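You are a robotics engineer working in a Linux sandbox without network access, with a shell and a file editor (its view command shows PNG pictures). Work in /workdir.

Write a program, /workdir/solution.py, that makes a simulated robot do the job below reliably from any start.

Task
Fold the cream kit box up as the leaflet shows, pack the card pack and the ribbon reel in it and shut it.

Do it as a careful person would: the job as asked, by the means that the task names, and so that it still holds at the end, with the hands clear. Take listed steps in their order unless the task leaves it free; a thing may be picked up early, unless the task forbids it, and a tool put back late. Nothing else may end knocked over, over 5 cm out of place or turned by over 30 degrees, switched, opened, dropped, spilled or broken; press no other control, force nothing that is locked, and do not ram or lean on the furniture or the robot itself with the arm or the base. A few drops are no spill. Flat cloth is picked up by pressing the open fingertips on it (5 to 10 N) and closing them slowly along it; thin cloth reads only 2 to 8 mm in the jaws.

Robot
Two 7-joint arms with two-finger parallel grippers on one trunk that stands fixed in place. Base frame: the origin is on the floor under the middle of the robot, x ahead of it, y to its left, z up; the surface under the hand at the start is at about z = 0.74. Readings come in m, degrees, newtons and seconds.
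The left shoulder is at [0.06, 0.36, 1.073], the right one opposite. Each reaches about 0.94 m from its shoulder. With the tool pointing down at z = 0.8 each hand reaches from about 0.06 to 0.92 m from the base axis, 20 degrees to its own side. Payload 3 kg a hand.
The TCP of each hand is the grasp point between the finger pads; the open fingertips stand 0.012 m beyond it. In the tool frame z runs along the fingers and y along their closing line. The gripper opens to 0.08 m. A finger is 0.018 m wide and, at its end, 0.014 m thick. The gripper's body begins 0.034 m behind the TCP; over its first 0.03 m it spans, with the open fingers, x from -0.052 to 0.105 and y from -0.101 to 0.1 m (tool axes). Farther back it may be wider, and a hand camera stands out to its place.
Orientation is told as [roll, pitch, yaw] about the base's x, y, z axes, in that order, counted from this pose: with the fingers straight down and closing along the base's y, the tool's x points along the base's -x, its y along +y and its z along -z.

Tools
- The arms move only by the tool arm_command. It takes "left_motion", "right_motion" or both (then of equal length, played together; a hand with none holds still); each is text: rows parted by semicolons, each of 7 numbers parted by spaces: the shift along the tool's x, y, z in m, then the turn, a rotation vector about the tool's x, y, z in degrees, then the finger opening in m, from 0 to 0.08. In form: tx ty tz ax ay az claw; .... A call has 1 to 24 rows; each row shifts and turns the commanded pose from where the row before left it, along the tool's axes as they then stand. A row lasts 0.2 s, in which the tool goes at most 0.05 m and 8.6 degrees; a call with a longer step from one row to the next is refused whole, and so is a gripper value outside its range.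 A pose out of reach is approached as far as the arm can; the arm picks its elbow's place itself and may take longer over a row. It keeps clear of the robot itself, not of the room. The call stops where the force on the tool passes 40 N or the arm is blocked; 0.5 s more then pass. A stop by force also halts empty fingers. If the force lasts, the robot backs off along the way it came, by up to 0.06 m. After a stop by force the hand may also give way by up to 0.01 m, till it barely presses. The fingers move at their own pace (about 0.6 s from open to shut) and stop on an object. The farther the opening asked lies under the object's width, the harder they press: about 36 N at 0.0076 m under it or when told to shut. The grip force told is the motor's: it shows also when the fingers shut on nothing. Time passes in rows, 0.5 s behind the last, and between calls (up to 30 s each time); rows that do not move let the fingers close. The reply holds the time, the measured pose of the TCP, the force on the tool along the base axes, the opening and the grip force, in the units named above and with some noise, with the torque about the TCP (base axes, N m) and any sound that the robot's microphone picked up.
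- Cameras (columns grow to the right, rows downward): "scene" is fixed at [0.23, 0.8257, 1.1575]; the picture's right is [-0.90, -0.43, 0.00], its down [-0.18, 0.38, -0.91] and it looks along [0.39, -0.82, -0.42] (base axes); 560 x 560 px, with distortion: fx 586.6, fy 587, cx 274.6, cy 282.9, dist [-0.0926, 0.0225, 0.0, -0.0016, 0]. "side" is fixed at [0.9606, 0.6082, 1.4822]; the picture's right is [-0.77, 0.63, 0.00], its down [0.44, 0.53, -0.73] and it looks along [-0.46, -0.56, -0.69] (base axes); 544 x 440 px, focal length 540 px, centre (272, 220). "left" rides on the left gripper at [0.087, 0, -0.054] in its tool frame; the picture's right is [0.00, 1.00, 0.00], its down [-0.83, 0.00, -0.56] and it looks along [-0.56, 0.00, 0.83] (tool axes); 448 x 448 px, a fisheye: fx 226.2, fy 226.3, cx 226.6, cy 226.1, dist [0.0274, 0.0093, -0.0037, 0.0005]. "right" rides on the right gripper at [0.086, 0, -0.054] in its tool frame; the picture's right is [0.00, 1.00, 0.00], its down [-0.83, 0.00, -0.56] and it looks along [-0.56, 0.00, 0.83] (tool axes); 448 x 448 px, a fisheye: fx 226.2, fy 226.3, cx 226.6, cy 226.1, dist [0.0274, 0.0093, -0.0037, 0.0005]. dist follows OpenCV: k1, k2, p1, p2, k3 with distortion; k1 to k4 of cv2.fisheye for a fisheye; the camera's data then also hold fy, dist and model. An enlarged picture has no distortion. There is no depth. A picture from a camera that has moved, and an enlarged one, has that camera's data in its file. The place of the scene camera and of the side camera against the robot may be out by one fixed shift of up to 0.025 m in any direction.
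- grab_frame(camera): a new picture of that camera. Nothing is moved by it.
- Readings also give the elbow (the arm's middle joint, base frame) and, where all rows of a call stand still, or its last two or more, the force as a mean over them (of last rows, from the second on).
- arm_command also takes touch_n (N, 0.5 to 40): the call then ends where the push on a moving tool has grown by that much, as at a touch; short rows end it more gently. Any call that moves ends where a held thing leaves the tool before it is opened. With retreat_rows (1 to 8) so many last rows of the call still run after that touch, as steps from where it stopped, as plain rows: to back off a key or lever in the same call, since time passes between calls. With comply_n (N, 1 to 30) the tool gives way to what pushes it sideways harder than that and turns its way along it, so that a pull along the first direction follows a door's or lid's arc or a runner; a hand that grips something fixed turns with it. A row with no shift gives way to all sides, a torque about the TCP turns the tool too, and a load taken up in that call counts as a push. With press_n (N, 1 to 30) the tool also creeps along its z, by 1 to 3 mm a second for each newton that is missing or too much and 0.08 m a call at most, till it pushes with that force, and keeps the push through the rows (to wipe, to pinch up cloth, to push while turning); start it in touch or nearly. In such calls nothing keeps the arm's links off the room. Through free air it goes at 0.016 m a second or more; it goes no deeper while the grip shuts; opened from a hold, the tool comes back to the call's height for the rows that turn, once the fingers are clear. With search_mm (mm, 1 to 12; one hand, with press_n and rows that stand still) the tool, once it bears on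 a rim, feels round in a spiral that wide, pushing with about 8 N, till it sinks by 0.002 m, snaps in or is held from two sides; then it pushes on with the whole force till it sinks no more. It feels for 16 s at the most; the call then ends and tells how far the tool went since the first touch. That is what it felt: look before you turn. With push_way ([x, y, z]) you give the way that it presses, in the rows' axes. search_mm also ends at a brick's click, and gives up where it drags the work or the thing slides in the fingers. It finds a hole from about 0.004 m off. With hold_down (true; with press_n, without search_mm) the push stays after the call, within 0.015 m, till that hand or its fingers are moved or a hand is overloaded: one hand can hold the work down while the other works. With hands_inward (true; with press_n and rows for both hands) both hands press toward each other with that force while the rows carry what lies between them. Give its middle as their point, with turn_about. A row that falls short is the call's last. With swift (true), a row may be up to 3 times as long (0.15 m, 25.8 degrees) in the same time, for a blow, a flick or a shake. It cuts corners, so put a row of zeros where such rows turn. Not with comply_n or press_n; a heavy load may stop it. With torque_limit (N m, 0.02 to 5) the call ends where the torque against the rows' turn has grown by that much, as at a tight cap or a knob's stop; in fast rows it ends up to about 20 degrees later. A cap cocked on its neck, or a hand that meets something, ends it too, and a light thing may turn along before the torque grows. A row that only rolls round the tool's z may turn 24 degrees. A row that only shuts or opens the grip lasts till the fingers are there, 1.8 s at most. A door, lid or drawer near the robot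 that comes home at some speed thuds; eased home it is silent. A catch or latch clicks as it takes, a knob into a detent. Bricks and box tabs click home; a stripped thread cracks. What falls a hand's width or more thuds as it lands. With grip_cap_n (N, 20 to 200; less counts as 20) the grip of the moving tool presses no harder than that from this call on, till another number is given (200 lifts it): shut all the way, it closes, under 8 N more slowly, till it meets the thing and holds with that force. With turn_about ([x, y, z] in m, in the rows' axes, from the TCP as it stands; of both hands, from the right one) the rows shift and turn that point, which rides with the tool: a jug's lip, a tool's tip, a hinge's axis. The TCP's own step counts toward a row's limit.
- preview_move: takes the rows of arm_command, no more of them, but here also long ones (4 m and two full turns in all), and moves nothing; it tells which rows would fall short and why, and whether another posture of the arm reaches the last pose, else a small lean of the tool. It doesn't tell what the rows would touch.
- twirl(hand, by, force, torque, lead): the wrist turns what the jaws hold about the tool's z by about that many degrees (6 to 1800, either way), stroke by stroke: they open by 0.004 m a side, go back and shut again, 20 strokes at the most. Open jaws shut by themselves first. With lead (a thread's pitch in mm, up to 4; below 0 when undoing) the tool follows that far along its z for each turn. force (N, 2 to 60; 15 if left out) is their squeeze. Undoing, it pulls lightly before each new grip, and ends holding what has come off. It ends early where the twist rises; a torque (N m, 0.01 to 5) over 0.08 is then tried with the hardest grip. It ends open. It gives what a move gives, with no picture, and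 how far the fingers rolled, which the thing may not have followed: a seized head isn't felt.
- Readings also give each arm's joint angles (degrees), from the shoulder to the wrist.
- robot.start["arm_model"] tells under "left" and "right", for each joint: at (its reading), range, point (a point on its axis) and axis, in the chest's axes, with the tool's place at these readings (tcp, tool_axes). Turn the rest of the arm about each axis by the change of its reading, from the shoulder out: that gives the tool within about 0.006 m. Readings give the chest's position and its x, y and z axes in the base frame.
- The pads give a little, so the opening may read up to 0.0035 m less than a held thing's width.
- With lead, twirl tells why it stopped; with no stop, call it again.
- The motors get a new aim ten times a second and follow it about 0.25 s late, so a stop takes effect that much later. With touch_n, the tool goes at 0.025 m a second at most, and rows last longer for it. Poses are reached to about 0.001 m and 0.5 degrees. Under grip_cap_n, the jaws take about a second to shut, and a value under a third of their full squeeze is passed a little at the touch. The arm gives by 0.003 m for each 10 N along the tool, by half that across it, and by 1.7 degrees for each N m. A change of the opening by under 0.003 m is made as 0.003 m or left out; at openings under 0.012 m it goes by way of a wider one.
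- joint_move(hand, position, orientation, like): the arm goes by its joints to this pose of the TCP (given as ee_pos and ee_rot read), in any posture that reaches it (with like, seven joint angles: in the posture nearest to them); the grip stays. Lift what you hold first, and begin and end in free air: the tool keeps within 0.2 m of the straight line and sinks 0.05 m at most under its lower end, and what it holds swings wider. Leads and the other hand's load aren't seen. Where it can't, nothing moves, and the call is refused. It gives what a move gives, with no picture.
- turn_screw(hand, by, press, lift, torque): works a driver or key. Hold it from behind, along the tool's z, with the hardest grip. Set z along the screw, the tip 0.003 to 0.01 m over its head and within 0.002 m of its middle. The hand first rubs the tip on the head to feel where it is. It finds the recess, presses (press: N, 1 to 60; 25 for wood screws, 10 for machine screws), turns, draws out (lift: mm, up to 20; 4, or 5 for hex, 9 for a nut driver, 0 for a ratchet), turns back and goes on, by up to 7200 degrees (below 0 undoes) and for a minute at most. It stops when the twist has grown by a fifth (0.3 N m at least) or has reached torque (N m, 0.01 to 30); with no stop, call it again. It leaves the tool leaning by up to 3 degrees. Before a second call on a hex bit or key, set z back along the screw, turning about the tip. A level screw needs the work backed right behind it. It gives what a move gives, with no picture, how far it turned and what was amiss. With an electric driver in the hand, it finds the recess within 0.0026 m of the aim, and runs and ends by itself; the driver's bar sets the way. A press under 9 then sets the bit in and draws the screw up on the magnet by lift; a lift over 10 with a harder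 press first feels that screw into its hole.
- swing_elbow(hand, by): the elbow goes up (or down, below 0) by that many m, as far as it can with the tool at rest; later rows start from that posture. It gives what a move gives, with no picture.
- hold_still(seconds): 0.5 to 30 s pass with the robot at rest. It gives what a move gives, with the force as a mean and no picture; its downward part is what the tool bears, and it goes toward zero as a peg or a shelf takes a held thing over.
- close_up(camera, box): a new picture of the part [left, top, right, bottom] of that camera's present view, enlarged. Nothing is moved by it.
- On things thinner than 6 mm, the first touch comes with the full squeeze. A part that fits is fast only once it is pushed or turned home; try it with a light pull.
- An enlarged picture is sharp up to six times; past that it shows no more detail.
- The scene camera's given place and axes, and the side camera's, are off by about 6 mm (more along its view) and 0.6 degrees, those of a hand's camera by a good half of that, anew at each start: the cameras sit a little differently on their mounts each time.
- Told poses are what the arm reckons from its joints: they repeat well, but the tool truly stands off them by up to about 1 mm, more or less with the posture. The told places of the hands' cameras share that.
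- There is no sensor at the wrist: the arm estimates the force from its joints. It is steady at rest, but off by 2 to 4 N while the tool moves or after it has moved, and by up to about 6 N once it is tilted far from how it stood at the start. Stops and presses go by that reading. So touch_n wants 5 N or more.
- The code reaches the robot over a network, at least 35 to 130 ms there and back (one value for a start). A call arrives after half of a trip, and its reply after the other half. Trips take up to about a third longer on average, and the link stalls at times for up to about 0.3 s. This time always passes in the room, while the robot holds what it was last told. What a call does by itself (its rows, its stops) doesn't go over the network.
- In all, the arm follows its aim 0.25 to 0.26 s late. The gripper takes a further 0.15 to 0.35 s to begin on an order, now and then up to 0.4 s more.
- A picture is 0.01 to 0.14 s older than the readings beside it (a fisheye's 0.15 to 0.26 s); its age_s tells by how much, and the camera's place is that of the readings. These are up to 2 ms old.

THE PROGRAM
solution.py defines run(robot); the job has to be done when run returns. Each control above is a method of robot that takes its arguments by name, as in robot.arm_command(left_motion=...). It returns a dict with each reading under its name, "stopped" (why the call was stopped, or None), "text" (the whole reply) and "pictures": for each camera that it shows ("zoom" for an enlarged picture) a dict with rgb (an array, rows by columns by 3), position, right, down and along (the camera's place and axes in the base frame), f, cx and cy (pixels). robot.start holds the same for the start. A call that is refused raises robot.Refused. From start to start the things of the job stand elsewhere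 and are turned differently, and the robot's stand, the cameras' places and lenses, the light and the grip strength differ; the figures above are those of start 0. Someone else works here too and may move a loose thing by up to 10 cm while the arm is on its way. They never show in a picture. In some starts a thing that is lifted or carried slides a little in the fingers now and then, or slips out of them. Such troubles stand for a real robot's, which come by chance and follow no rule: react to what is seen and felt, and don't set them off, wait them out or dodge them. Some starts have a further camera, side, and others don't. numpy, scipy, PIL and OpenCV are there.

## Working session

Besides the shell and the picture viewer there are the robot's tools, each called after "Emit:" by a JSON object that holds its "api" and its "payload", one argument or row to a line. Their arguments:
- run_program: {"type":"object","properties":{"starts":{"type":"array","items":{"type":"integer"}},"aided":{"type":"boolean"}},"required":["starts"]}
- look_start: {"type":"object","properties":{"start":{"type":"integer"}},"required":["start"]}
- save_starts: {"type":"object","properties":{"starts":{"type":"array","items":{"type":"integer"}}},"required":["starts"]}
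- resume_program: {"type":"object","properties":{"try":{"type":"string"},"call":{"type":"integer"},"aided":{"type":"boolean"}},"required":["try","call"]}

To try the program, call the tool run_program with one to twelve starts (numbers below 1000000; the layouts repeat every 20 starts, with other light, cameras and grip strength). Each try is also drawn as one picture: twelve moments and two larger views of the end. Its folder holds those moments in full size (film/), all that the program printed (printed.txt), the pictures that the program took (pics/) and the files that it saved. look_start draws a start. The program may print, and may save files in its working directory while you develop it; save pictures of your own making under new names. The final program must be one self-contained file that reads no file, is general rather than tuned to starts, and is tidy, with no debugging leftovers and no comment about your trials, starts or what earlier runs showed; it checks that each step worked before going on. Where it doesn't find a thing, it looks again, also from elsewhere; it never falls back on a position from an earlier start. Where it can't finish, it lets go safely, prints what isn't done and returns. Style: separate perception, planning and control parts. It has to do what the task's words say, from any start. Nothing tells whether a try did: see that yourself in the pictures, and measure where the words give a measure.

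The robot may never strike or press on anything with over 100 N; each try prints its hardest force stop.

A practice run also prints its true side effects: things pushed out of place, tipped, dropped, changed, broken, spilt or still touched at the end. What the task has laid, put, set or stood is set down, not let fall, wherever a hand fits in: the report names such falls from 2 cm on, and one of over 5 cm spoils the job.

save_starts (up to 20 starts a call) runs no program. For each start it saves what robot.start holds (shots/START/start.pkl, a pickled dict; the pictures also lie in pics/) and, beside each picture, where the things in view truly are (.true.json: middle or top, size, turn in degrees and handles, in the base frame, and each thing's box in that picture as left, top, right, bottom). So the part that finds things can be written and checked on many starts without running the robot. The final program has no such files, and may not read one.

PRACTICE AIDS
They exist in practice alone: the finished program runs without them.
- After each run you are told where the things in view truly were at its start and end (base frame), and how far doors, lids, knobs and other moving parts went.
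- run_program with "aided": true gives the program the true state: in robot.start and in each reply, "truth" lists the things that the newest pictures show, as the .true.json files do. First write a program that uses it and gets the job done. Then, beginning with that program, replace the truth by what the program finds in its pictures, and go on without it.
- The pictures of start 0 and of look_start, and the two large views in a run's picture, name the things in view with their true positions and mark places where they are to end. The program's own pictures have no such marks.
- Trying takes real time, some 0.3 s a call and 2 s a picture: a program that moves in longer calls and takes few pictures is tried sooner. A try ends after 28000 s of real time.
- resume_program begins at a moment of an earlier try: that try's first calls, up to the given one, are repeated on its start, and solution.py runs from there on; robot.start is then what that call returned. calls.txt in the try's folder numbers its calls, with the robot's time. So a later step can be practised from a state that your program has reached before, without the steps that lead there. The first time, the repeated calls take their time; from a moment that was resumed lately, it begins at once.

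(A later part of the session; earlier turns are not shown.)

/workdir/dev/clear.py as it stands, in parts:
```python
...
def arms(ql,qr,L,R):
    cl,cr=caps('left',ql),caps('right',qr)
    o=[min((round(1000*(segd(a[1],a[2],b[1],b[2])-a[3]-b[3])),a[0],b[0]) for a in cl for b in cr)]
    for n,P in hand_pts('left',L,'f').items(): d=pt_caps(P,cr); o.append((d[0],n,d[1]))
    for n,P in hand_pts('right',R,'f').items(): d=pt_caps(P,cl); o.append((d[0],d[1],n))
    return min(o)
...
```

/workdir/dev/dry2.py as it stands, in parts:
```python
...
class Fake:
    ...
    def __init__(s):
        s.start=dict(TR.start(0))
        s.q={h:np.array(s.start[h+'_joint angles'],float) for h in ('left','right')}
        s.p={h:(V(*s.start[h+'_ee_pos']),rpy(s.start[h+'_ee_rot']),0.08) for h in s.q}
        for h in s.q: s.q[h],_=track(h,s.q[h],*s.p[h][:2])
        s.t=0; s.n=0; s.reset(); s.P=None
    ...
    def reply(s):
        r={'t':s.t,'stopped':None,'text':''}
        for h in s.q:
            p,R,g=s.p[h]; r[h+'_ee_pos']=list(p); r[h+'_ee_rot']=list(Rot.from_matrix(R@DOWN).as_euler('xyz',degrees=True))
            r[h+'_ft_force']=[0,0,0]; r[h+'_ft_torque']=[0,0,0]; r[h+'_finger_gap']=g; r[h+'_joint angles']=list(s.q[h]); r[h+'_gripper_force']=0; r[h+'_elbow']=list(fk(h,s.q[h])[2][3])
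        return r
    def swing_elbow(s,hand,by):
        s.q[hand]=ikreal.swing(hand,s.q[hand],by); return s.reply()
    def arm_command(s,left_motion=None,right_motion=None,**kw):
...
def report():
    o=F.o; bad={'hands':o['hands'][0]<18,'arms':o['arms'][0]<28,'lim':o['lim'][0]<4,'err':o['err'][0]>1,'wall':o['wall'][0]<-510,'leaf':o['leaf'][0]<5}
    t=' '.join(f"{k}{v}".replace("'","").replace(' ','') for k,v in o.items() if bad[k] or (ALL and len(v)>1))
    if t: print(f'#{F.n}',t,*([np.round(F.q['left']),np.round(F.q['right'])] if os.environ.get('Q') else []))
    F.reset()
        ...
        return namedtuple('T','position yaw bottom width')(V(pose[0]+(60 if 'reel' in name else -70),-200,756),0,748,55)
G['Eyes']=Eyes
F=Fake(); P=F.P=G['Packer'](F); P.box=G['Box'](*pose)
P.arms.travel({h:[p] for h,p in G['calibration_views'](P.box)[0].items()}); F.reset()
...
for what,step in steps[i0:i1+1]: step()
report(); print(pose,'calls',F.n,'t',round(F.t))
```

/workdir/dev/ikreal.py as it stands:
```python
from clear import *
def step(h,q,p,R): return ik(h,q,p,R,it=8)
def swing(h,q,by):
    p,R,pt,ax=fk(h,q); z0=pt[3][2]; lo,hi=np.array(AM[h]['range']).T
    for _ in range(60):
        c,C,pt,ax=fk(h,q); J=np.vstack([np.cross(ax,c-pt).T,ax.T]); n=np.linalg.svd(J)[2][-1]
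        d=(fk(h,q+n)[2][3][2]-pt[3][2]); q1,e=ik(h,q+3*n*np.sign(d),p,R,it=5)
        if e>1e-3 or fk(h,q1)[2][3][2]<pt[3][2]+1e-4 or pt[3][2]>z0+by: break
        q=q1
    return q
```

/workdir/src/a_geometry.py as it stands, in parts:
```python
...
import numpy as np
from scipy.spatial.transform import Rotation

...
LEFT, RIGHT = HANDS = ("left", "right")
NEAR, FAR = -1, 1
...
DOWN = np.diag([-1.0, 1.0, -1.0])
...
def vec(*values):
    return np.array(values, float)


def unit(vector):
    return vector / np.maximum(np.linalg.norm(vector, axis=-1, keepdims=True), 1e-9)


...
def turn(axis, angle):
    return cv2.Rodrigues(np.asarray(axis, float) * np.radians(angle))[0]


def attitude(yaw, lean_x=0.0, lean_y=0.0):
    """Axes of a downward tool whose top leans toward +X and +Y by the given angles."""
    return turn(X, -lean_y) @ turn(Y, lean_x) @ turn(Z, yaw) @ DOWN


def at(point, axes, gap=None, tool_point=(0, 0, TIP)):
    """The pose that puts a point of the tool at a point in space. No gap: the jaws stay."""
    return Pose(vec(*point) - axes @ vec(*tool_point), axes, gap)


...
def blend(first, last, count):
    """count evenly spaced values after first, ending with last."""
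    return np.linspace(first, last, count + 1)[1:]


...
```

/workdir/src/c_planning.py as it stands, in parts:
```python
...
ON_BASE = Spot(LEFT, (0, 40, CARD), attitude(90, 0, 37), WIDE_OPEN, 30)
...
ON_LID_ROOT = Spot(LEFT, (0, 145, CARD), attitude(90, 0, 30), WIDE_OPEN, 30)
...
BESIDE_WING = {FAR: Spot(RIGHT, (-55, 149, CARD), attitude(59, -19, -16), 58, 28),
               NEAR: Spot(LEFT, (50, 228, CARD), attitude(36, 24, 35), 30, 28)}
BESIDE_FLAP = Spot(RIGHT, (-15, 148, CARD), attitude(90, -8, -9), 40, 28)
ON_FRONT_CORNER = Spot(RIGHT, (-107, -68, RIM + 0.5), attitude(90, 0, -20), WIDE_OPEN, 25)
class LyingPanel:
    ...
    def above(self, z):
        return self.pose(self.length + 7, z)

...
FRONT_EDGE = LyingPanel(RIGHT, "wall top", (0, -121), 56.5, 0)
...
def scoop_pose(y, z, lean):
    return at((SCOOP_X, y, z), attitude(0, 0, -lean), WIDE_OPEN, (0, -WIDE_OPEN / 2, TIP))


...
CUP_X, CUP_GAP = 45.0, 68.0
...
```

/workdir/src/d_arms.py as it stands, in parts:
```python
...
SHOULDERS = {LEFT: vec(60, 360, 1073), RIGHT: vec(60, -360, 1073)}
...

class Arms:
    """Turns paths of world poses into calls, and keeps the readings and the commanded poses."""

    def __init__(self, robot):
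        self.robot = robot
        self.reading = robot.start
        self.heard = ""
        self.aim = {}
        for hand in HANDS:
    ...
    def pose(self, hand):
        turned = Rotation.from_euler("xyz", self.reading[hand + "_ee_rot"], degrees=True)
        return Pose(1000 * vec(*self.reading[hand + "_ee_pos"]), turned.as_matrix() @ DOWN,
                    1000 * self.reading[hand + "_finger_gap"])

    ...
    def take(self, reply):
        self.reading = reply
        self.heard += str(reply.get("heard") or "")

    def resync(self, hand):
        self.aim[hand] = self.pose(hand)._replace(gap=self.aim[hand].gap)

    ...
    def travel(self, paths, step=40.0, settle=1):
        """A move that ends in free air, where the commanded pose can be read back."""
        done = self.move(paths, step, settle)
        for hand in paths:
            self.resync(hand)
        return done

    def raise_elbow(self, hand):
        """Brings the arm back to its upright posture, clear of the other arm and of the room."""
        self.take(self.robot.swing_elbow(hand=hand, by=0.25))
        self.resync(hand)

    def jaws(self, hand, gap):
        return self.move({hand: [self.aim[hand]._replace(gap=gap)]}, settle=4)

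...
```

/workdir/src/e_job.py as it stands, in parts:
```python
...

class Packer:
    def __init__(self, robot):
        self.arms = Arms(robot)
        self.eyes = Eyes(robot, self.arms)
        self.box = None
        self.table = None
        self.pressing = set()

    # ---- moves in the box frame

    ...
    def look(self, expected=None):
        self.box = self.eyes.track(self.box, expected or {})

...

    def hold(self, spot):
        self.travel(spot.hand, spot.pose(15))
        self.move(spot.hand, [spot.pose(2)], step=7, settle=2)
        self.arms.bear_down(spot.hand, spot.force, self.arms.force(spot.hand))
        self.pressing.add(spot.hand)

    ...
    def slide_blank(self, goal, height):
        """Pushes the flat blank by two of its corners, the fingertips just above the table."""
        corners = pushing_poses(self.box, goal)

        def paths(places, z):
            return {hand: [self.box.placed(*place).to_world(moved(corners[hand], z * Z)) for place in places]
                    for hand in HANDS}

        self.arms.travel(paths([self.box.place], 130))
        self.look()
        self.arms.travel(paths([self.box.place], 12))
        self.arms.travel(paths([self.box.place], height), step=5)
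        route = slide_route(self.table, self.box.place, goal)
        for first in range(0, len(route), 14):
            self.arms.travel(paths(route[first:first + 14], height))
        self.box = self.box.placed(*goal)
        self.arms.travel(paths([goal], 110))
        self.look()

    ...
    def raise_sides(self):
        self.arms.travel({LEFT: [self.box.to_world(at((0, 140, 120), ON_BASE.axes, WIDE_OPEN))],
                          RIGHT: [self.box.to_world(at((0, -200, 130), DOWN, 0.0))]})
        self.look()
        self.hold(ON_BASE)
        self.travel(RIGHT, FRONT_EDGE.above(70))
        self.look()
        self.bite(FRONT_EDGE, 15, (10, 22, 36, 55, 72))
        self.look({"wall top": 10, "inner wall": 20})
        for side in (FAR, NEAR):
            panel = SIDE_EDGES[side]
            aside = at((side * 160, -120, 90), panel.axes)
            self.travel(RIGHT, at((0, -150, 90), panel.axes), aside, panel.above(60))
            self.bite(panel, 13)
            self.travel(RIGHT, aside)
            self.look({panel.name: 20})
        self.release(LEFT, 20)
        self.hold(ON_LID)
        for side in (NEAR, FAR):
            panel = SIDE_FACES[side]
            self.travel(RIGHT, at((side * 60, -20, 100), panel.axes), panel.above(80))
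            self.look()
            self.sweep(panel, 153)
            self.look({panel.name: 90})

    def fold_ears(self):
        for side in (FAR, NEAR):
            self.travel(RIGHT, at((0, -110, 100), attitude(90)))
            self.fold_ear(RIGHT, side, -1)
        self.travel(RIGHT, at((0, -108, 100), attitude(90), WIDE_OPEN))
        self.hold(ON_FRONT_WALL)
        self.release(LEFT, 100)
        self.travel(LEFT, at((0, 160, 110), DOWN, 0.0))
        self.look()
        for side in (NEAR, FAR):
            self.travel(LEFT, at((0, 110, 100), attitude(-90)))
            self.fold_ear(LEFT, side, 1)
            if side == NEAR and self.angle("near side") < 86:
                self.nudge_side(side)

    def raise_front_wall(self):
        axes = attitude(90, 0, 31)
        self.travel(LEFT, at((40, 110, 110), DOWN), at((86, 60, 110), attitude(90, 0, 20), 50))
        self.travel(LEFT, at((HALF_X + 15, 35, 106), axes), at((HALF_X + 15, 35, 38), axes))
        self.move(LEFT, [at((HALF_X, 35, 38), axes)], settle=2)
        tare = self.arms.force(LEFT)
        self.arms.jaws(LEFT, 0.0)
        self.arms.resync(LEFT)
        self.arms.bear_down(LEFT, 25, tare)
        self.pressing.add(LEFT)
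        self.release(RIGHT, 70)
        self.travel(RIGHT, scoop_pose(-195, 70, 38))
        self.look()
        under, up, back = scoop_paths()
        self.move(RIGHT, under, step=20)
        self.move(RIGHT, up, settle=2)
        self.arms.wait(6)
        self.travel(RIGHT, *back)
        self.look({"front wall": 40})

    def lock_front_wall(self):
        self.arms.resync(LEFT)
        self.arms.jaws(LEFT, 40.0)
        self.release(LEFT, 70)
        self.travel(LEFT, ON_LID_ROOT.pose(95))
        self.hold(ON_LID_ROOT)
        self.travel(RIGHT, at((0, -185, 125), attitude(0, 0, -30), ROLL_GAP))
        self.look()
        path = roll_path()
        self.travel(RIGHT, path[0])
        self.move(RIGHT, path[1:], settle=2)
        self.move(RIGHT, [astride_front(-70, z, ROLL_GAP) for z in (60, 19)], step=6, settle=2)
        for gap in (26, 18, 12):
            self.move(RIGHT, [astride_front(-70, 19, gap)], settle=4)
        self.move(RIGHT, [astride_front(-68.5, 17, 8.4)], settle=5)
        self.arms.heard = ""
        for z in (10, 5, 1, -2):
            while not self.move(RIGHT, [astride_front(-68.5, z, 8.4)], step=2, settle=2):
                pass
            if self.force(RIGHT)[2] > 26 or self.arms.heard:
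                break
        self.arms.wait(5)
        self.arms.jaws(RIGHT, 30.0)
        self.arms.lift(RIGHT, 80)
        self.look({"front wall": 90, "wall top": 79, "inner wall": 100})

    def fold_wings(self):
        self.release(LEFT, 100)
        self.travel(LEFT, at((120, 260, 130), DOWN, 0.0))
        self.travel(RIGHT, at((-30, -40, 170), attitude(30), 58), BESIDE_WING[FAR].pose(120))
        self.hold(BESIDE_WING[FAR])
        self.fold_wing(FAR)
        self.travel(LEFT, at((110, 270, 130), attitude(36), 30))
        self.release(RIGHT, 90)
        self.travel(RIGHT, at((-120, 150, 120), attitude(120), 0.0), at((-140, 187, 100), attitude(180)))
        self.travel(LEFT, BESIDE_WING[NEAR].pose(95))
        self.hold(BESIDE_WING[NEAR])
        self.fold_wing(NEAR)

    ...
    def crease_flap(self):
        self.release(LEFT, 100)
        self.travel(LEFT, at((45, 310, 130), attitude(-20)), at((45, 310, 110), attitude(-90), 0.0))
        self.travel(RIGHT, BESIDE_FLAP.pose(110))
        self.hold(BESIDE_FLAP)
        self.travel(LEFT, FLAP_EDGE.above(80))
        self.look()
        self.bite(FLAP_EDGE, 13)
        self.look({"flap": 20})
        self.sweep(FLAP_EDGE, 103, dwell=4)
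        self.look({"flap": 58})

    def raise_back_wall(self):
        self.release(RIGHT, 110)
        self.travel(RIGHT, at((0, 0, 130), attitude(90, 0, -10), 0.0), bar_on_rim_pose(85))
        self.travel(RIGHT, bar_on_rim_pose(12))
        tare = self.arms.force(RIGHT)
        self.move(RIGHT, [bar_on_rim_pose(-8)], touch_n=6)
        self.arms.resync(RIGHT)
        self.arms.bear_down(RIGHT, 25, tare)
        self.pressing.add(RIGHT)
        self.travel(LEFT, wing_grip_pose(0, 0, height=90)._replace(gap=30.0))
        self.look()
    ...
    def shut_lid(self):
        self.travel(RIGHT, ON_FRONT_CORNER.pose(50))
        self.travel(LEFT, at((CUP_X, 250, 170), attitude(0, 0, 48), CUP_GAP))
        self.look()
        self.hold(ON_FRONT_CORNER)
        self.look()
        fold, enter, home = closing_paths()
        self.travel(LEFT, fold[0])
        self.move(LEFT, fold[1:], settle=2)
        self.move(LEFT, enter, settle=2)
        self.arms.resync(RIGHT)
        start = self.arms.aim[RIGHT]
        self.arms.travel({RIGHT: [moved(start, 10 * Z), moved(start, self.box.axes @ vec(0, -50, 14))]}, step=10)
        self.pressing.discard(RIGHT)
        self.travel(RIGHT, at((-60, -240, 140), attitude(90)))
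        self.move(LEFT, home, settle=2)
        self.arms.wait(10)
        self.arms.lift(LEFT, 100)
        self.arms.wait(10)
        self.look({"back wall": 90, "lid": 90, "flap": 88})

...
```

```bash
cd /workdir; python3 - <<'E'
p='src/d_arms.py'; s=open(p).read()
a=s.index('    def raise_elbow'); b=s.index('    def jaws')
s=s[:a]+'''    def set_elbow(self, hand, swivel):
        """Swings the elbow outward by this angle from upright; the tool keeps its place."""
        model, place = self.robot.start["arm_model"][hand], self.reading
        for angles in postures_toward(model, hand, vec(*place[hand + "_joint angles"]), swivel):
            self.take(self.robot.joint_move(hand=hand, position=place[hand + "_ee_pos"],
                                            orientation=place[hand + "_ee_rot"], like=angles.tolist()))
            self.resync(hand)

'''+s[b:]
s=s.replace('''class Arms:''','''def arm_shape(model, hand, angles):
    """The TCP, the tool's turn and the elbow's outward swivel at these joint angles."""
    axes, shift, points = np.eye(3), np.zeros(3), []
    for rest, point, axis, angle in zip(model["at"], np.array(model["point"]), np.array(model["axis"]), angles):
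        points.append(shift + axes @ point)
        bend = turn(unit(axis), angle - rest)
        axes, shift = axes @ bend, shift + axes @ (point - bend @ point)
    line, upper_arm = unit(points[4] - points[1]), points[3] - points[1]
    aside = unit(np.cross(Z, line))
    swivel = np.degrees(np.arctan2(upper_arm @ aside, upper_arm @ np.cross(line, aside)))
    return shift + axes @ vec(*model["tcp"]), axes, swivel * np.sign(SHOULDERS[hand][1])


def postures_toward(model, hand, angles, swivel):
    """Joint angles that leave the tool where it is, in small steps to the given swivel."""
    tcp, axes, start = arm_shape(model, hand, angles)

    def miss(trial, wanted):
        new_tcp, new_axes, new_swivel = arm_shape(model, hand, trial)
        twist = Rotation.from_matrix(new_axes @ axes.T).as_rotvec(degrees=True)
        return np.r_[1000 * (new_tcp - tcp), 3 * twist, 0.3 * (new_swivel - wanted)]

    low, high = np.array(model["range"]).T
    postures = []
    for wanted in blend(start, swivel, int((abs(swivel - start) + 11) / 15)):
        angles = least_squares(miss, np.clip(angles, low + 3, high - 3), bounds=(low + 2, high - 2),
                               args=(wanted,), max_nfev=30).x
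        postures.append(angles)
    return postures


class Arms:''')
open(p,'w').write(s)
p='src/a_geometry.py'; s=open(p).read()
s=s.replace("from scipy.spatial","from scipy.optimize import least_squares\nfrom scipy.spatial")
open(p,'w').write(s)
p='src/e_job.py'; s=open(p).read()
s=s.replace('''    def hold(self, spot):
''','''    def ready(self, hand, *path):
        self.travel(hand, *path)
        self.arms.set_elbow(hand, ELBOWS[hand])

    def hold(self, spot):
''')
s=s.replace("\nclass Packer:","\nELBOWS = {LEFT: 20, RIGHT: 0}\n\n\nclass Packer:")
for old in ["self.travel(RIGHT, FRONT_EDGE.above(70))","self.travel(RIGHT, at((0, -110, 100), attitude(90)))","self.travel(LEFT, at((0, 110, 100), attitude(-90)))",
  "self.travel(LEFT, at((40, 110, 110), DOWN)","self.travel(RIGHT, scoop_pose(-195, 70, 38))","self.travel(LEFT, ON_LID_ROOT.pose(95))","self.travel(RIGHT, at((0, -185, 125)",
  "self.travel(LEFT, at((120, 260, 130), DOWN, 0.0))","self.travel(RIGHT, at((-30, -40, 170)","self.travel(RIGHT, at((-120, 150, 120)","self.travel(LEFT, BESIDE_WING[NEAR].pose(95))",
  "self.travel(LEFT, at((45, 310, 130)","self.travel(RIGHT, BESIDE_FLAP.pose(110))","self.travel(RIGHT, at((0, 0, 130)","self.travel(RIGHT, ON_FRONT_CORNER.pose(50))","self.travel(LEFT, at((CUP_X, 250, 170)"]:
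    assert old in s,old
    s=s.replace(old,old.replace('travel','ready'))
s=s.replace('''        self.look()
        self.hold(ON_BASE)''','''        self.arms.set_elbow(LEFT, ELBOWS[LEFT])
        self.look()
        self.hold(ON_BASE)''')
open(p,'w').write(s)
p='dev/dry2.py'; s=open(p).read()
s=s.replace('''    def swing_elbow(s,hand,by):
        s.q[hand]=ikreal.swing(hand,s.q[hand],by); return s.reply()''','''    def joint_move(s,hand,position,orientation,like):
        q0=s.q[hand]; s.q[hand],e=ik(hand,like,*s.p[hand][:2]); s.n+=1
        s.dev=max(getattr(s,'dev',0),np.linalg.norm(fk(hand,(q0+s.q[hand])/2)[0]-s.p[hand][0])); return s.reply()''')
s=s.replace("s.start=dict(TR.start(0))","s.start=dict(TR.start(0),arm_model=AM)")
s=s.replace("G['Eyes']=Eyes","G['Eyes']=Eyes\nexec(os.environ.get('SET',''),G)").replace("'t',round(F.t))","'t',round(F.t),'dev',round(1000*getattr(F,'dev',0)))")
s=s.replace("o['leaf'][0]<5","o['leaf'][0]<2")
open(p,'w').write(s)
E
cat > dev/drys.sh <<'E'
#!/bin/bash
# drys.sh "x y yaw" ... ; env STEPS
cd /workdir; i=0
for p in "$@"; do python3 dev/dry2.py $p $STEPS > /tmp/dry_$i.txt 2>&1 & i=$((i+1)); if (( i % 2 == 0 )); then wait; fi; done; wait
for ((k=0;k<i;k++)); do cat /tmp/dry_$k.txt; done
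E
chmod +x dev/drys.sh; time dev/drys.sh "416 120 0" "545 70 0" "488 90 0" "490 140 0"
```

```text
#94 lim(0,l1,fold_ears:176/fold_ear:90) err(40,l,fold_ears:176/fold_ear:90)
#102 lim(0,l1,fold_ears:176/fold_ear:91) err(3,l,fold_ears:176/fold_ear:91)
#115 wall(-560,raise_front_wall:191/ready:36)
#119 arms(23,w6,bar,raise_front_wall:195) lim(0,r6,raise_front_wall:194) err(3,r,raise_front_wall:194) wall(-543,raise_front_wall:197)
#131 wall(-612,lock_front_wall:206/ready:36)
#239 arms(4,w6,fore2,raise_back_wall:273)
#244 arms(17,block,w6,raise_back_wall:284)
#278 lim(0,l1,shut_lid:315) err(3,l,shut_lid:315)
[416.0, 120.0, 0.0] calls 278 t 632 dev 31
#113 arms(20,w6,bar,raise_front_wall:195)
#228 arms(8,w6,fore2,raise_back_wall:273)
#267 arms(14,fore2,w6,shut_lid:316)
[545.0, 70.0, 0.0] calls 267 t 632 dev 16
#101 lim(0,l3,fold_ears:176/fold_ear:89)
#115 lim(0,l3,raise_front_wall:183)
#129 lim(0,l3,lock_front_wall:202)
#153 lim(0,l3,fold_wings:231/fold_wing:241) err(10,l,fold_wings:231/fold_wing:241)
#165 lim(0,l3,fold_wings:231/fold_wing:243/bite:59) err(4,l,fold_wings:231/fold_wing:243/bite:59)
#182 lim(0,l1,fold_wings:236/hold:40)
#209 arms(16,w6,l7,crease_flap:251/ready:36) lim(0,l1,crease_flap:249/release:46)
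#221 arms(-12,w6,l7,crease_flap:255/bite:72) lim(0,l1,crease_flap:255/bite:59)
#225 arms(-16,w6,l7,crease_flap:257/sweep:84) lim(0,l1,crease_flap:257/sweep:83)
#233 arms(6,w6,l7,raise_back_wall:261/release:46) lim(0,l3,raise_back_wall:269) err(2,l,raise_back_wall:269)
#240 arms(-49,fore2,fore2,raise_back_wall:273) lim(0,l3,raise_back_wall:271)
#245 arms(23,block,w6,raise_back_wall:284)
#280 arms(-26,fore2,fore2,shut_lid:316) lim(0,l3,shut_lid:315)
[488.0, 90.0, 0.0] calls 280 t 632 dev 14
#52 hands(17,bar,bar,raise_sides:153/bite:68)
#115 arms(21,w6,bar,raise_front_wall:195)
#231 arms(22,w6,w6,raise_back_wall:273)
#270 arms(26,w6,l7,shut_lid:316)
[490.0, 140.0, 0.0] calls 270 t 632 dev 15
real	0m22.265s
user	0m42.613s
sys	0m0.378s
```

```bash
cd /workdir; wc -l src/*.py dev/*.py dev/*.sh; cat src/a_geometry.py
```

```text
   167 src/a_geometry.py
   294 src/c_planning.py
   165 src/d_arms.py
   346 src/e_job.py
    58 src/x_hook.py
    36 src/y_truth.py
    89 dev/clear.py
    54 dev/dry.py
    72 dev/dry2.py
    24 dev/e1.py
     3 dev/e10.py
     6 dev/e11.py
     6 dev/e12.py
    12 dev/e13.py
    37 dev/e14.py
    14 dev/e15.py
    35 dev/e16.py
    32 dev/e17.py
    22 dev/e18.py
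    16 dev/e19.py
    26 dev/e2.py
    30 dev/e3.py
    21 dev/e4.py
    30 dev/e5.py
    27 dev/e6.py
    43 dev/e7.py
    27 dev/e8.py
    17 dev/e9.py
     4 dev/full.py
    20 dev/ikfit.py
    10 dev/ikreal.py
   113 dev/lib.py
    89 dev/model.py
    16 dev/mont.py
    37 dev/opt.py
   140 dev/prim.py
     9 dev/rec.py
    15 dev/scan.py
   142 dev/st.py
    13 dev/truth.py
     8 dev/util.py
     9 dev/build.sh
     5 dev/drys.sh
     2 dev/last.sh
     2 dev/mk.sh
  2343 total
"""Folds the cream kit box, packs the card pack and the ribbon reel in it and shuts it.

Card springs back, so every crease is bent past its angle by one hand while the other holds
the box down. The hand cameras follow the box and its creases, and each step is checked.

Lengths are in mm, angles in degrees, forces in N. The box frame has its origin on the table
under the middle of the base; X runs across the box, away from the robot, and Y toward the lid.
"""
from collections import namedtuple

import cv2
import numpy as np
from scipy.optimize import least_squares
from scipy.spatial.transform import Rotation

# ======================================================================================
# Geometry
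# ======================================================================================

LEFT, RIGHT = HANDS = ("left", "right")
NEAR, FAR = -1, 1
X, Y, Z = np.eye(3)
DOWN = np.diag([-1.0, 1.0, -1.0])
TABLE_Z = 740.0

# The gripper, in its tool frame.
TIP = 12.0
HALF_WIDTH = 9.0
THICKNESS = 14.0
WIDE_OPEN = 80.0

Pose = namedtuple("Pose", "position axes gap")


def vec(*values):
    return np.array(values, float)


def unit(vector):
    return vector / np.maximum(np.linalg.norm(vector, axis=-1, keepdims=True), 1e-9)


def heading(angle):
    return vec(np.cos(np.radians(angle)), np.sin(np.radians(angle)))


def turn(axis, angle):
    return cv2.Rodrigues(np.asarray(axis, float) * np.radians(angle))[0]


def attitude(yaw, lean_x=0.0, lean_y=0.0):
    """Axes of a downward tool whose top leans toward +X and +Y by the given angles."""
    return turn(X, -lean_y) @ turn(Y, lean_x) @ turn(Z, yaw) @ DOWN


def at(point, axes, gap=None, tool_point=(0, 0, TIP)):
    """The pose that puts a point of the tool at a point in space. No gap: the jaws stay."""
    return Pose(vec(*point) - axes @ vec(*tool_point), axes, gap)


def moved(pose, shift):
    return pose._replace(position=pose.position + shift)


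def blend(first, last, count):
    """count evenly spaced values after first, ending with last."""
    return np.linspace(first, last, count + 1)[1:]


class Unfinished(Exception):
    """The job cannot go on."""


# ======================================================================================
# The box: panels of the flat blank and the creases between them
# ======================================================================================

CARD = 3.0
MID = CARD / 2
HALF_X, HALF_Y = 86.5, 66.5
WALL = 53.0
WALL_TOP = 7.0
INNER_WALL = 51.0
TAB = 3.0
EAR_HINGE = 63.3
LID = 123.1
WING_HINGE, WING = 82.0, 44.5
FLAP = 44.3
RIM = MID + WALL
LID_HINGE = HALF_Y + WALL
FLAP_HINGE = LID_HINGE + LID
INNER_END = -(HALF_Y + WALL + WALL_TOP + INNER_WALL)

Panel = namedtuple("Panel", "parent hinge outward outline")


def part(kind, side):
    return ("far " if side == FAR else "near ") + kind


def blank_panels():
    def whole(half):
        return np.array(half + [(-x, y) for x, y in reversed(half)], float)

    top, inner = -HALF_Y - WALL, -HALF_Y - WALL - WALL_TOP
    panels = {
        "base": Panel(None, None, None, whole([(HALF_X, -HALF_Y), (HALF_X, HALF_Y)])),
        "front wall": Panel("base", -HALF_Y * Y, -Y,
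                            whole([(HALF_X, -HALF_Y), (88, -73), (88, top)])),
        "wall top": Panel("front wall", top * Y, -Y, whole([(84, top), (84, inner)])),
        "inner wall": Panel("wall top", inner * Y, -Y, whole([
            (83.7, inner), (81, INNER_END), (65.5, INNER_END), (63.5, INNER_END - TAB),
            (31.5, INNER_END - TAB), (29.5, INNER_END)])),
        "back wall": Panel("base", HALF_Y * Y, Y, whole([(HALF_X, HALF_Y), (HALF_X, LID_HINGE)])),
        "lid": Panel("back wall", LID_HINGE * Y, Y, whole([(82.5, LID_HINGE), (82.5, FLAP_HINGE)])),
        "flap": Panel("lid", FLAP_HINGE * Y, Y, whole([(77, FLAP_HINGE), (65.3, FLAP_HINGE + FLAP)])),
    }
    side_wall = np.array([(HALF_X, -63.5), (HALF_X + WALL, -63.5), (HALF_X + WALL, 63.5), (HALF_X, 63.5)])
    ear = np.array([(89.5, EAR_HINGE), (137.3, EAR_HINGE), (137.3, 103), (128, 123), (89.5, 123)])
    wing = np.array([(WING_HINGE, 125.5), (90.5, 127.5), (100, 133.5), (108.5, 143), (118, 158),
                     (WING_HINGE + WING, 175), (WING_HINGE + WING, 219), (WING_HINGE, 236)])
    for side in (NEAR, FAR):
        wall = part("side", side)
        panels[wall] = Panel("base", side * HALF_X * X, side * X, side_wall * (side, 1))
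        panels[part("front ear", side)] = Panel(wall, -EAR_HINGE * Y, -Y, ear * (side, -1))
        panels[part("back ear", side)] = Panel(wall, EAR_HINGE * Y, Y, ear * (side, 1))
        panels[part("wing", side)] = Panel("lid", side * WING_HINGE * X, side * X, wing * (side, 1))
    return panels


PANELS = blank_panels()
CREASES = [name for name in PANELS if name != "base"]


class Box:
    """Where the box stands and how far each crease is folded."""

    def __init__(self, x, y, yaw, angles=None):
        self.x, self.y, self.yaw = float(x), float(y), float(yaw)
        self.angles = dict(angles or dict.fromkeys(CREASES, 0.0))
        self.place = vec(x, y, yaw)
        self.origin = vec(x, y, TABLE_Z)
        self.axes = turn(Z, yaw)

    def placed(self, x, y, yaw):
        return Box(x, y, yaw, self.angles)

    def folded(self, angles):
        return Box(self.x, self.y, self.yaw, {**self.angles, **angles})

    def to_world(self, pose):
        return Pose(self.origin + self.axes @ pose.position, self.axes @ pose.axes, pose.gap)

    def from_world(self, pose):
        return Pose((pose.position - self.origin) @ self.axes, self.axes.T @ pose.axes, pose.gap)

    def frames(self):
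        """For each panel, the rotation and shift from flat blank to world coordinates."""
        frames = {"base": (self.axes, self.origin)}
        for name in CREASES:
            parent, hinge, outward, _ = PANELS[name]
            axes, shift = frames[parent]
            fold = turn((outward[1], -outward[0], 0), self.angles[name])
            pivot = hinge + MID * Z
            frames[name] = axes @ fold, shift + axes @ (pivot - fold @ pivot)
        return frames
```

```bash
cd /workdir; cat src/c_planning.py
```

```text
# ======================================================================================
# Planning: where the blank is to lie, and the hands' paths in the box frame
# ======================================================================================

EASY_PLACE = vec(485, 90, 0)
EASY_SPREAD = vec(40, 50, 8)


def outline_points(spacing=12.0):
    """Points along all panel borders of the flat blank."""
    points = []
    for panel in PANELS.values():
        for first, last in zip(panel.outline, np.roll(panel.outline, -1, axis=0)):
            points.append(blend(first, last, 1 + int(np.linalg.norm(last - first) / spacing)))
    return np.vstack(points)


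def on_table(places, points):
    """World x, y of box-frame points, for each place (x, y, yaw) of the box."""
    places = np.atleast_2d(places)
    cos, sin = heading(places[:, 2])[:, :, None]
    return np.stack([places[:, :1] + cos * points[:, 0] - sin * points[:, 1],
                     places[:, 1:2] + sin * points[:, 0] + cos * points[:, 1]], axis=-1)


def choose_place(table):
    """The place nearest to the arms' easiest one with room for the blank and the fingers."""
    across, along = np.linspace(-85, 85, 12), np.linspace(-60, 230, 20)
    needed = np.vstack([outline_points(),
                        np.c_[across, np.full(12, INNER_END - 28)],
                        np.c_[across, np.full(12, FLAP_HINGE + FLAP + 22)],
                        np.c_[np.full(20, HALF_X + WALL + 29), along]])
    borne = np.c_[np.full(8, -HALF_X - 15), np.linspace(-120, 240, 8)]
    grid = np.meshgrid(np.arange(400, 640, 8), np.arange(20, 200, 8), np.arange(-16, 17, 4))
    places = np.stack(grid, axis=-1).reshape(-1, 3).astype(float)
    crowding = np.maximum(6 - table.room(on_table(places, needed)), 0).max(axis=1)
    overhang = np.maximum(table.near_edge - on_table(places, borne)[..., 0], 0).max(axis=1)
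    cost = (((places - EASY_PLACE) / EASY_SPREAD) ** 2).sum(axis=1) + crowding + overhang
    return places[np.argmin(cost)]


def slide_route(table, start, goal):
    """Places from start to goal, turning early, evenly or late, whichever leaves most room."""
    count = int(max(np.linalg.norm((goal - start)[:2]) + 5.2 * abs(goal[2] - start[2]), 5) / 5)
    share = blend(0, 1, count)
    routes = [start + (goal - start) * np.c_[share ** power, share ** power, share ** (1 / power)]
              for power in (1.0, 1.6, 1 / 1.6)]
    return max(routes, key=lambda route: min(table.room(on_table(route, outline_points())).min(), 10))


def straddle(box, corner, edges, reach, slack=2.0):
    """Open fingers across a corner of the flat blank, one beside each of the two edges.

    The hand leans over the blank, and its camera is kept off the leaflet's side.
    """
    edges = unit(np.array(edges, float))
    inward = unit(edges.sum(axis=0))
    beside = [vec(*corner, 0) + reach * edge - slack * unit(inward - edge * (inward @ edge)) for edge in edges]
    facing = -1 if (box.axes @ inward)[0] < -0.6 else 1
    axes = turn(np.cross(Z, inward), 12) @ attitude(np.degrees(np.arctan2(facing * inward[1], facing * inward[0])))
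    return at(np.mean(beside, axis=0), axes, float(np.linalg.norm(beside[0] - beside[1])),
              (-facing * HALF_WIDTH, 0, TIP))


def pushing_poses(box, goal):
    """A hand astride a corner at each end of the blank, on the side that end is pushed from."""
    ends = np.array([(0, INNER_END - TAB), (0, FLAP_HINGE + FLAP)])
    front, back = (on_table(goal, ends) - on_table(box.place, ends))[0] @ heading((box.yaw + goal[2]) / 2)
    right, left = (NEAR if own + other / 3 > 0 else FAR for own, other in ((front, back), (back, front)))
    return {RIGHT: straddle(box, (right * 81, ends[0, 1]), [(right * 0.053, 1, 0), (-right, 0, 0)], 33),
            LEFT: straddle(box, (left * 65.3, ends[1, 1]), [(left * 0.264, -1, 0), (-left, 0, 0)], 25)}


def survey_views():
    """Poses from which the hand cameras look straight down on the table."""
    return {LEFT: Pose(vec(490, 270, TABLE_Z + 225), attitude(0, 34), WIDE_OPEN),
            RIGHT: Pose(vec(490, -130, TABLE_Z + 225), attitude(0, 34), WIDE_OPEN)}


def calibration_views(box):
    """Pairs of poses from which the hand cameras see the blank from different sides."""
    middle = vec(np.clip(box.x - 20, 450, 560), box.y, TABLE_Z + 170)
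    return [{LEFT: Pose(middle + 170 * Y, attitude(-90), None), RIGHT: Pose(middle - 130 * Y, attitude(90), None)},
            {LEFT: Pose(middle + 200 * Y, attitude(-180), None), RIGHT: Pose(middle - 100 * Y, attitude(180), None)}]


class Spot(namedtuple("Spot", "hand point axes gap force")):
    """A place where a hand presses on the box to hold it down."""

    def pose(self, height):
        lowest = HALF_WIDTH * abs(self.axes[2, 0]) + (self.gap / 2 + THICKNESS) * abs(self.axes[2, 1])
        return at(vec(*self.point) + (lowest + height) * Z, self.axes, self.gap)


ON_BASE = Spot(LEFT, (0, 40, CARD), attitude(90, 0, 37), WIDE_OPEN, 30)
ON_LID = Spot(LEFT, (0, 155, CARD), attitude(90, 0, 37), WIDE_OPEN, 30)
ON_LID_ROOT = Spot(LEFT, (0, 145, CARD), attitude(90, 0, 30), WIDE_OPEN, 30)
ON_FRONT_WALL = Spot(RIGHT, (0, -108, CARD), attitude(90, 0, -17), WIDE_OPEN, 25)
BESIDE_WING = {FAR: Spot(RIGHT, (-55, 149, CARD), attitude(59, -19, -16), 58, 28),
               NEAR: Spot(LEFT, (50, 228, CARD), attitude(36, 24, 35), 30, 28)}
BESIDE_FLAP = Spot(RIGHT, (-15, 148, CARD), attitude(90, -8, -9), 40, 28)
ON_FRONT_CORNER = Spot(RIGHT, (-107, -68, RIM + 0.5), attitude(90, 0, -20), WIDE_OPEN, 25)


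class LyingPanel:
    """Paths of closed fingers at a panel that lies on the table.

    Points are (u, z) in the upright plane across the crease: u outward from it, z up.
    """

    def __init__(self, hand, name, crease, length, yaw, lean=0.0, sweep_tilt=0.0):
        self.hand, self.name, self.length, self.sweep_tilt = hand, name, length, sweep_tilt
        self.crease, self.outward = vec(*crease, 0), PANELS[name].outward
        self.axes = turn(self.outward, lean) @ attitude(yaw)
        along_x, along_y, _ = np.round(self.outward @ self.axes)
        self.face = vec(-HALF_WIDTH * along_x, -THICKNESS * along_y, TIP)
        self.drop = (THICKNESS if along_x else HALF_WIDTH) * abs(heading(lean)[1])

    def pose(self, u, z, tilt=-2.0):
        axes = turn(np.cross(Z, self.outward), tilt) @ self.axes
        return at(self.crease + u * self.outward + (z + self.drop) * Z, axes, 0.0, self.face)

    def above(self, z):
        return self.pose(self.length + 7, z)

    def point_of(self, pose):
        point = pose.position + pose.axes @ self.face - self.crease
        return vec(point @ self.outward, point[2] - self.drop)

    def in_plane(self, vector):
        return vec(vector @ self.outward, vector[2])

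    @staticmethod
    def underside(angle, radius):
        return vec(0, MID) + radius * heading(angle) + MID * heading(angle - 90)

    def sweep(self, top):
        """Paths that get under the raised edge and fold the panel to top, and that back off."""
        def poses(points):
            return [self.pose(u, z, self.sweep_tilt) for u, z in points]

        radius, floor = self.length - 11, 4 + 2 * HALF_WIDTH * heading(self.sweep_tilt)[1]
        lifting = [np.maximum(self.underside(angle, self.length) - (0, max(0, 10 - angle / 10)), (0, floor - 1))
                   for angle in range(14, 61, 4)]
        upright = [(0.28 * self.length, radius), (MID, radius)]
        over = [self.underside(angle, radius) for angle in blend(90, top, 7)]
        back = [self.underside(angle, radius) for angle in blend(top, 90, 5)]
        return (poses([(self.length + 7, 15), (self.length + 5, floor)]),
                poses(lifting + upright + over),
                poses(back + [(self.length - 10, radius), (self.length - 10, 90)]))


FRONT_EDGE = LyingPanel(RIGHT, "wall top", (0, -121), 56.5, 0)
SIDE_EDGES = {FAR: LyingPanel(RIGHT, "far side", (HALF_X, -40), WALL, 0, 12),
              NEAR: LyingPanel(RIGHT, "near side", (-HALF_X, -40), WALL, 180, -12)}
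SIDE_FACES = {FAR: LyingPanel(RIGHT, "far side", (HALF_X, 20), WALL, 0, 12),
              NEAR: LyingPanel(RIGHT, "near side", (-HALF_X, 30), WALL, 90)}
WINGS = {FAR: LyingPanel(LEFT, "far wing", (WING_HINGE, 207), WING, 0, -11, 15),
         NEAR: LyingPanel(RIGHT, "near wing", (-WING_HINGE, 187), WING, 180, -10, 14)}
FLAP_EDGE = LyingPanel(LEFT, "flap", (45, FLAP_HINGE), FLAP, -90, 8)


def ear_pose(side, end, angle, height=15.0, back=0.0):
    """Closed fingers against the outer face of an ear of a standing side; end is its sign of Y."""
    cos, sin = heading(angle)
    along, inward = vec(-side * sin, end * cos, 0), vec(-side * cos, -end * sin, 0)
    lead = max(0.0, 25 - angle)
    slant = turn(Y, 4 * side)
    spare = turn(Y, np.interp(angle, (10, 70), (12, 0)) if (side, end) == (NEAR, 1) else 0)
    yaw = np.degrees(np.arctan2(inward[1], inward[0])) + side * end * lead
    axes = spare @ slant @ turn(np.cross(inward, Z), 4) @ attitude(yaw)
    back += MID + THICKNESS * heading(lead)[1]
    point = 40 * along - back * inward + (height + 0.7 * lead) * Z
    return at(vec(side * HALF_X, end * EAR_HINGE, MID) + slant @ point, axes, 0.0, (-HALF_WIDTH, 0, TIP))


def nudge_pose(side, x, z):
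    """Closed fingers outside a standing side, their back at x."""
    return at((side * x, 10, z), attitude(-90, -6 * side), 0.0, (0, -THICKNESS * side, TIP))


def inner_wall_point(wall, top, inner, distance):
    """(Y, z) on the inner wall's outer face, at the given creases, so far from its crease."""
    def along(angle):
        return heading(180 - angle)

    total = wall + top + inner
    return (vec(-HALF_Y, MID) + WALL * along(wall) + WALL_TOP * along(wall + top)
            + distance * along(total) + MID * along(total - 90))


def through(keys, pose, count=5):
    """Poses along straight lines between key values of the arguments of pose."""
    return [pose(*values) for first, last in zip(keys, keys[1:]) for values in blend(first, last, count)]


SCOOP_X = -52.0


def scoop_pose(y, z, lean):
    return at((SCOOP_X, y, z), attitude(0, 0, -lean), WIDE_OPEN, (0, -WIDE_OPEN / 2, TIP))


def scoop_paths():
    """One open finger gets under the inner wall and stands the front wall up; then it backs off."""
    def pose(wall, top, inner, distance, lean):
        y, z = inner_wall_point(wall, top, inner, distance)
        return scoop_pose(y, max(z, 11), lean)

    up = [(0, 0, 15, 38, 38), (0, 8, 30, 18, 38), (14, 12, 32, 17, 38), (35, 12, 32, 17, 38),
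          (62, 12, 32, 18, 34), (86, 14, 32, 20, 25)]
    return ([scoop_pose(-195, 13, 38), scoop_pose(-165, 11, 38)], through(up, pose),
            through([up[-1], (35, 10, 22, 20, 25)], pose) + [scoop_pose(-150, 130, 25)])


ROLL_GAP = 34.0


def roll_path():
    """The back of one finger pushes the inner wall over the front wall and down into the tray."""
    def pose(wall, top, inner, distance, lean):
        return at((0, *inner_wall_point(wall, top, inner, distance)), attitude(0, 0, -lean), ROLL_GAP,
                  (0, ROLL_GAP / 2 + THICKNESS, TIP))

    keys = [(30, 5, 15, 36, 30), (30, 5, 15, 44, 30), (60, 9, 33, 44, 30), (84, 11, 40, 43, 24), (86, 18, 62, 39, 10)]
    return [pose(*keys[0])] + through(keys[1:], pose)


def astride_front(y, z, gap):
    """Fingers on both sides of the front wall, the outer one's pad at y."""
    return at((0, y, z), DOWN, gap, (0, -gap / 2, TIP))


def lid_point(wall, lid, distance, outside=MID):
    """(Y, z) on the lid, so far from its crease and so far outside its middle plane."""
    return (vec(HALF_Y, MID) + WALL * heading(wall) + distance * heading(wall + lid)
            + outside * heading(wall + lid - 90))


def wing_grip_pose(wall, lid, stretch=0.0, height=26.0):
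    """Fingers round the far wing, as the back wall and the lid rise."""
    return at((83, *lid_point(wall, lid, 75 + stretch, -height)), attitude(-90, 0, 20 - wall - lid))


def behind_lid_pose(wall, lid, distance, lean):
    """Closed fingers against the lid's outer face."""
    point = lid_point(wall, lid, distance)
    if wall + lid + lean < 90:
        point = lid_point(wall, lid, LID) - (LID - distance) * heading(90 - lean)
    return at((0, *point), attitude(-90, 0, lean), 0.0, (-HALF_WIDTH, 0, TIP))


def bar_on_rim_pose(height):
    """The gripper's body across both sides of the tray, the closed fingers inside it."""
    cos, sin = heading(28)
    return at((0, 3, RIM - 46 * cos + 18 * sin + height), attitude(90, 0, -28), 0.0)


CUP_X, CUP_GAP = 45.0, 68.0


def cup_pose(wall, lid, depth, slant):
    """Open fingers astride the flap's crease: one on the lid, depth from the crease, one on the flap."""
    return at((CUP_X, *lid_point(wall, lid, LID - depth)), attitude(0, 0, 180 - wall - lid - slant),
              CUP_GAP, (0, CUP_GAP / 2, TIP))


def cup_for(flap, distance):
    """The depth and slant at which the cup holds the flap at an angle, so far from its crease."""
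    contact = distance * heading(-flap) + MID * heading(90 - flap)
    slant = np.degrees(np.arcsin((MID - contact[1]) / CUP_GAP))
    return CUP_GAP * heading(slant)[0] - contact[0], slant


def closing_paths():
    """The cup folds the flap under the lid, lowers it into the tray, and presses the lid home."""
    fold = [(38, 1, -25, 90), (39, 1, 16, 90), (54, 1, 18, 80), (73, 4, 20, 62), (90, 17, 20, 38), (90, 30, 24, 24),
            (90, 35, *cup_for(58, 27)), (90, 41, *cup_for(82, 30)), (90, 48, *cup_for(107, 33))]
    enter = [fold[-1], (90, 56, *cup_for(108, 33)), (90, 63, *cup_for(108, 33)), (90, 70, *cup_for(107, 33)),
             (90, 74, *cup_for(105, 26)), (90, 78, *cup_for(102, 18)), (90, 79, 55, 10), (90, 84, 55, 6)]
    home = [enter[-1], (90, 88, 45, 6), (90, 90.5, 45, 6)]
    return [cup_pose(*fold[0])] + through(fold, cup_pose), through(enter, cup_pose), through(home, cup_pose)


GRIP_HEIGHT = 7.0
SEATS = {"card pack": ((24, 3.5), 90), "ribbon reel": ((-42, 3.5), 0)}


def seat_pose(name, height):
    """The hand with a thing's bottom at this height over its place in the tray."""
    place, yaw = SEATS[name]
    return at((*place, CARD + GRIP_HEIGHT + height), attitude(yaw))
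```

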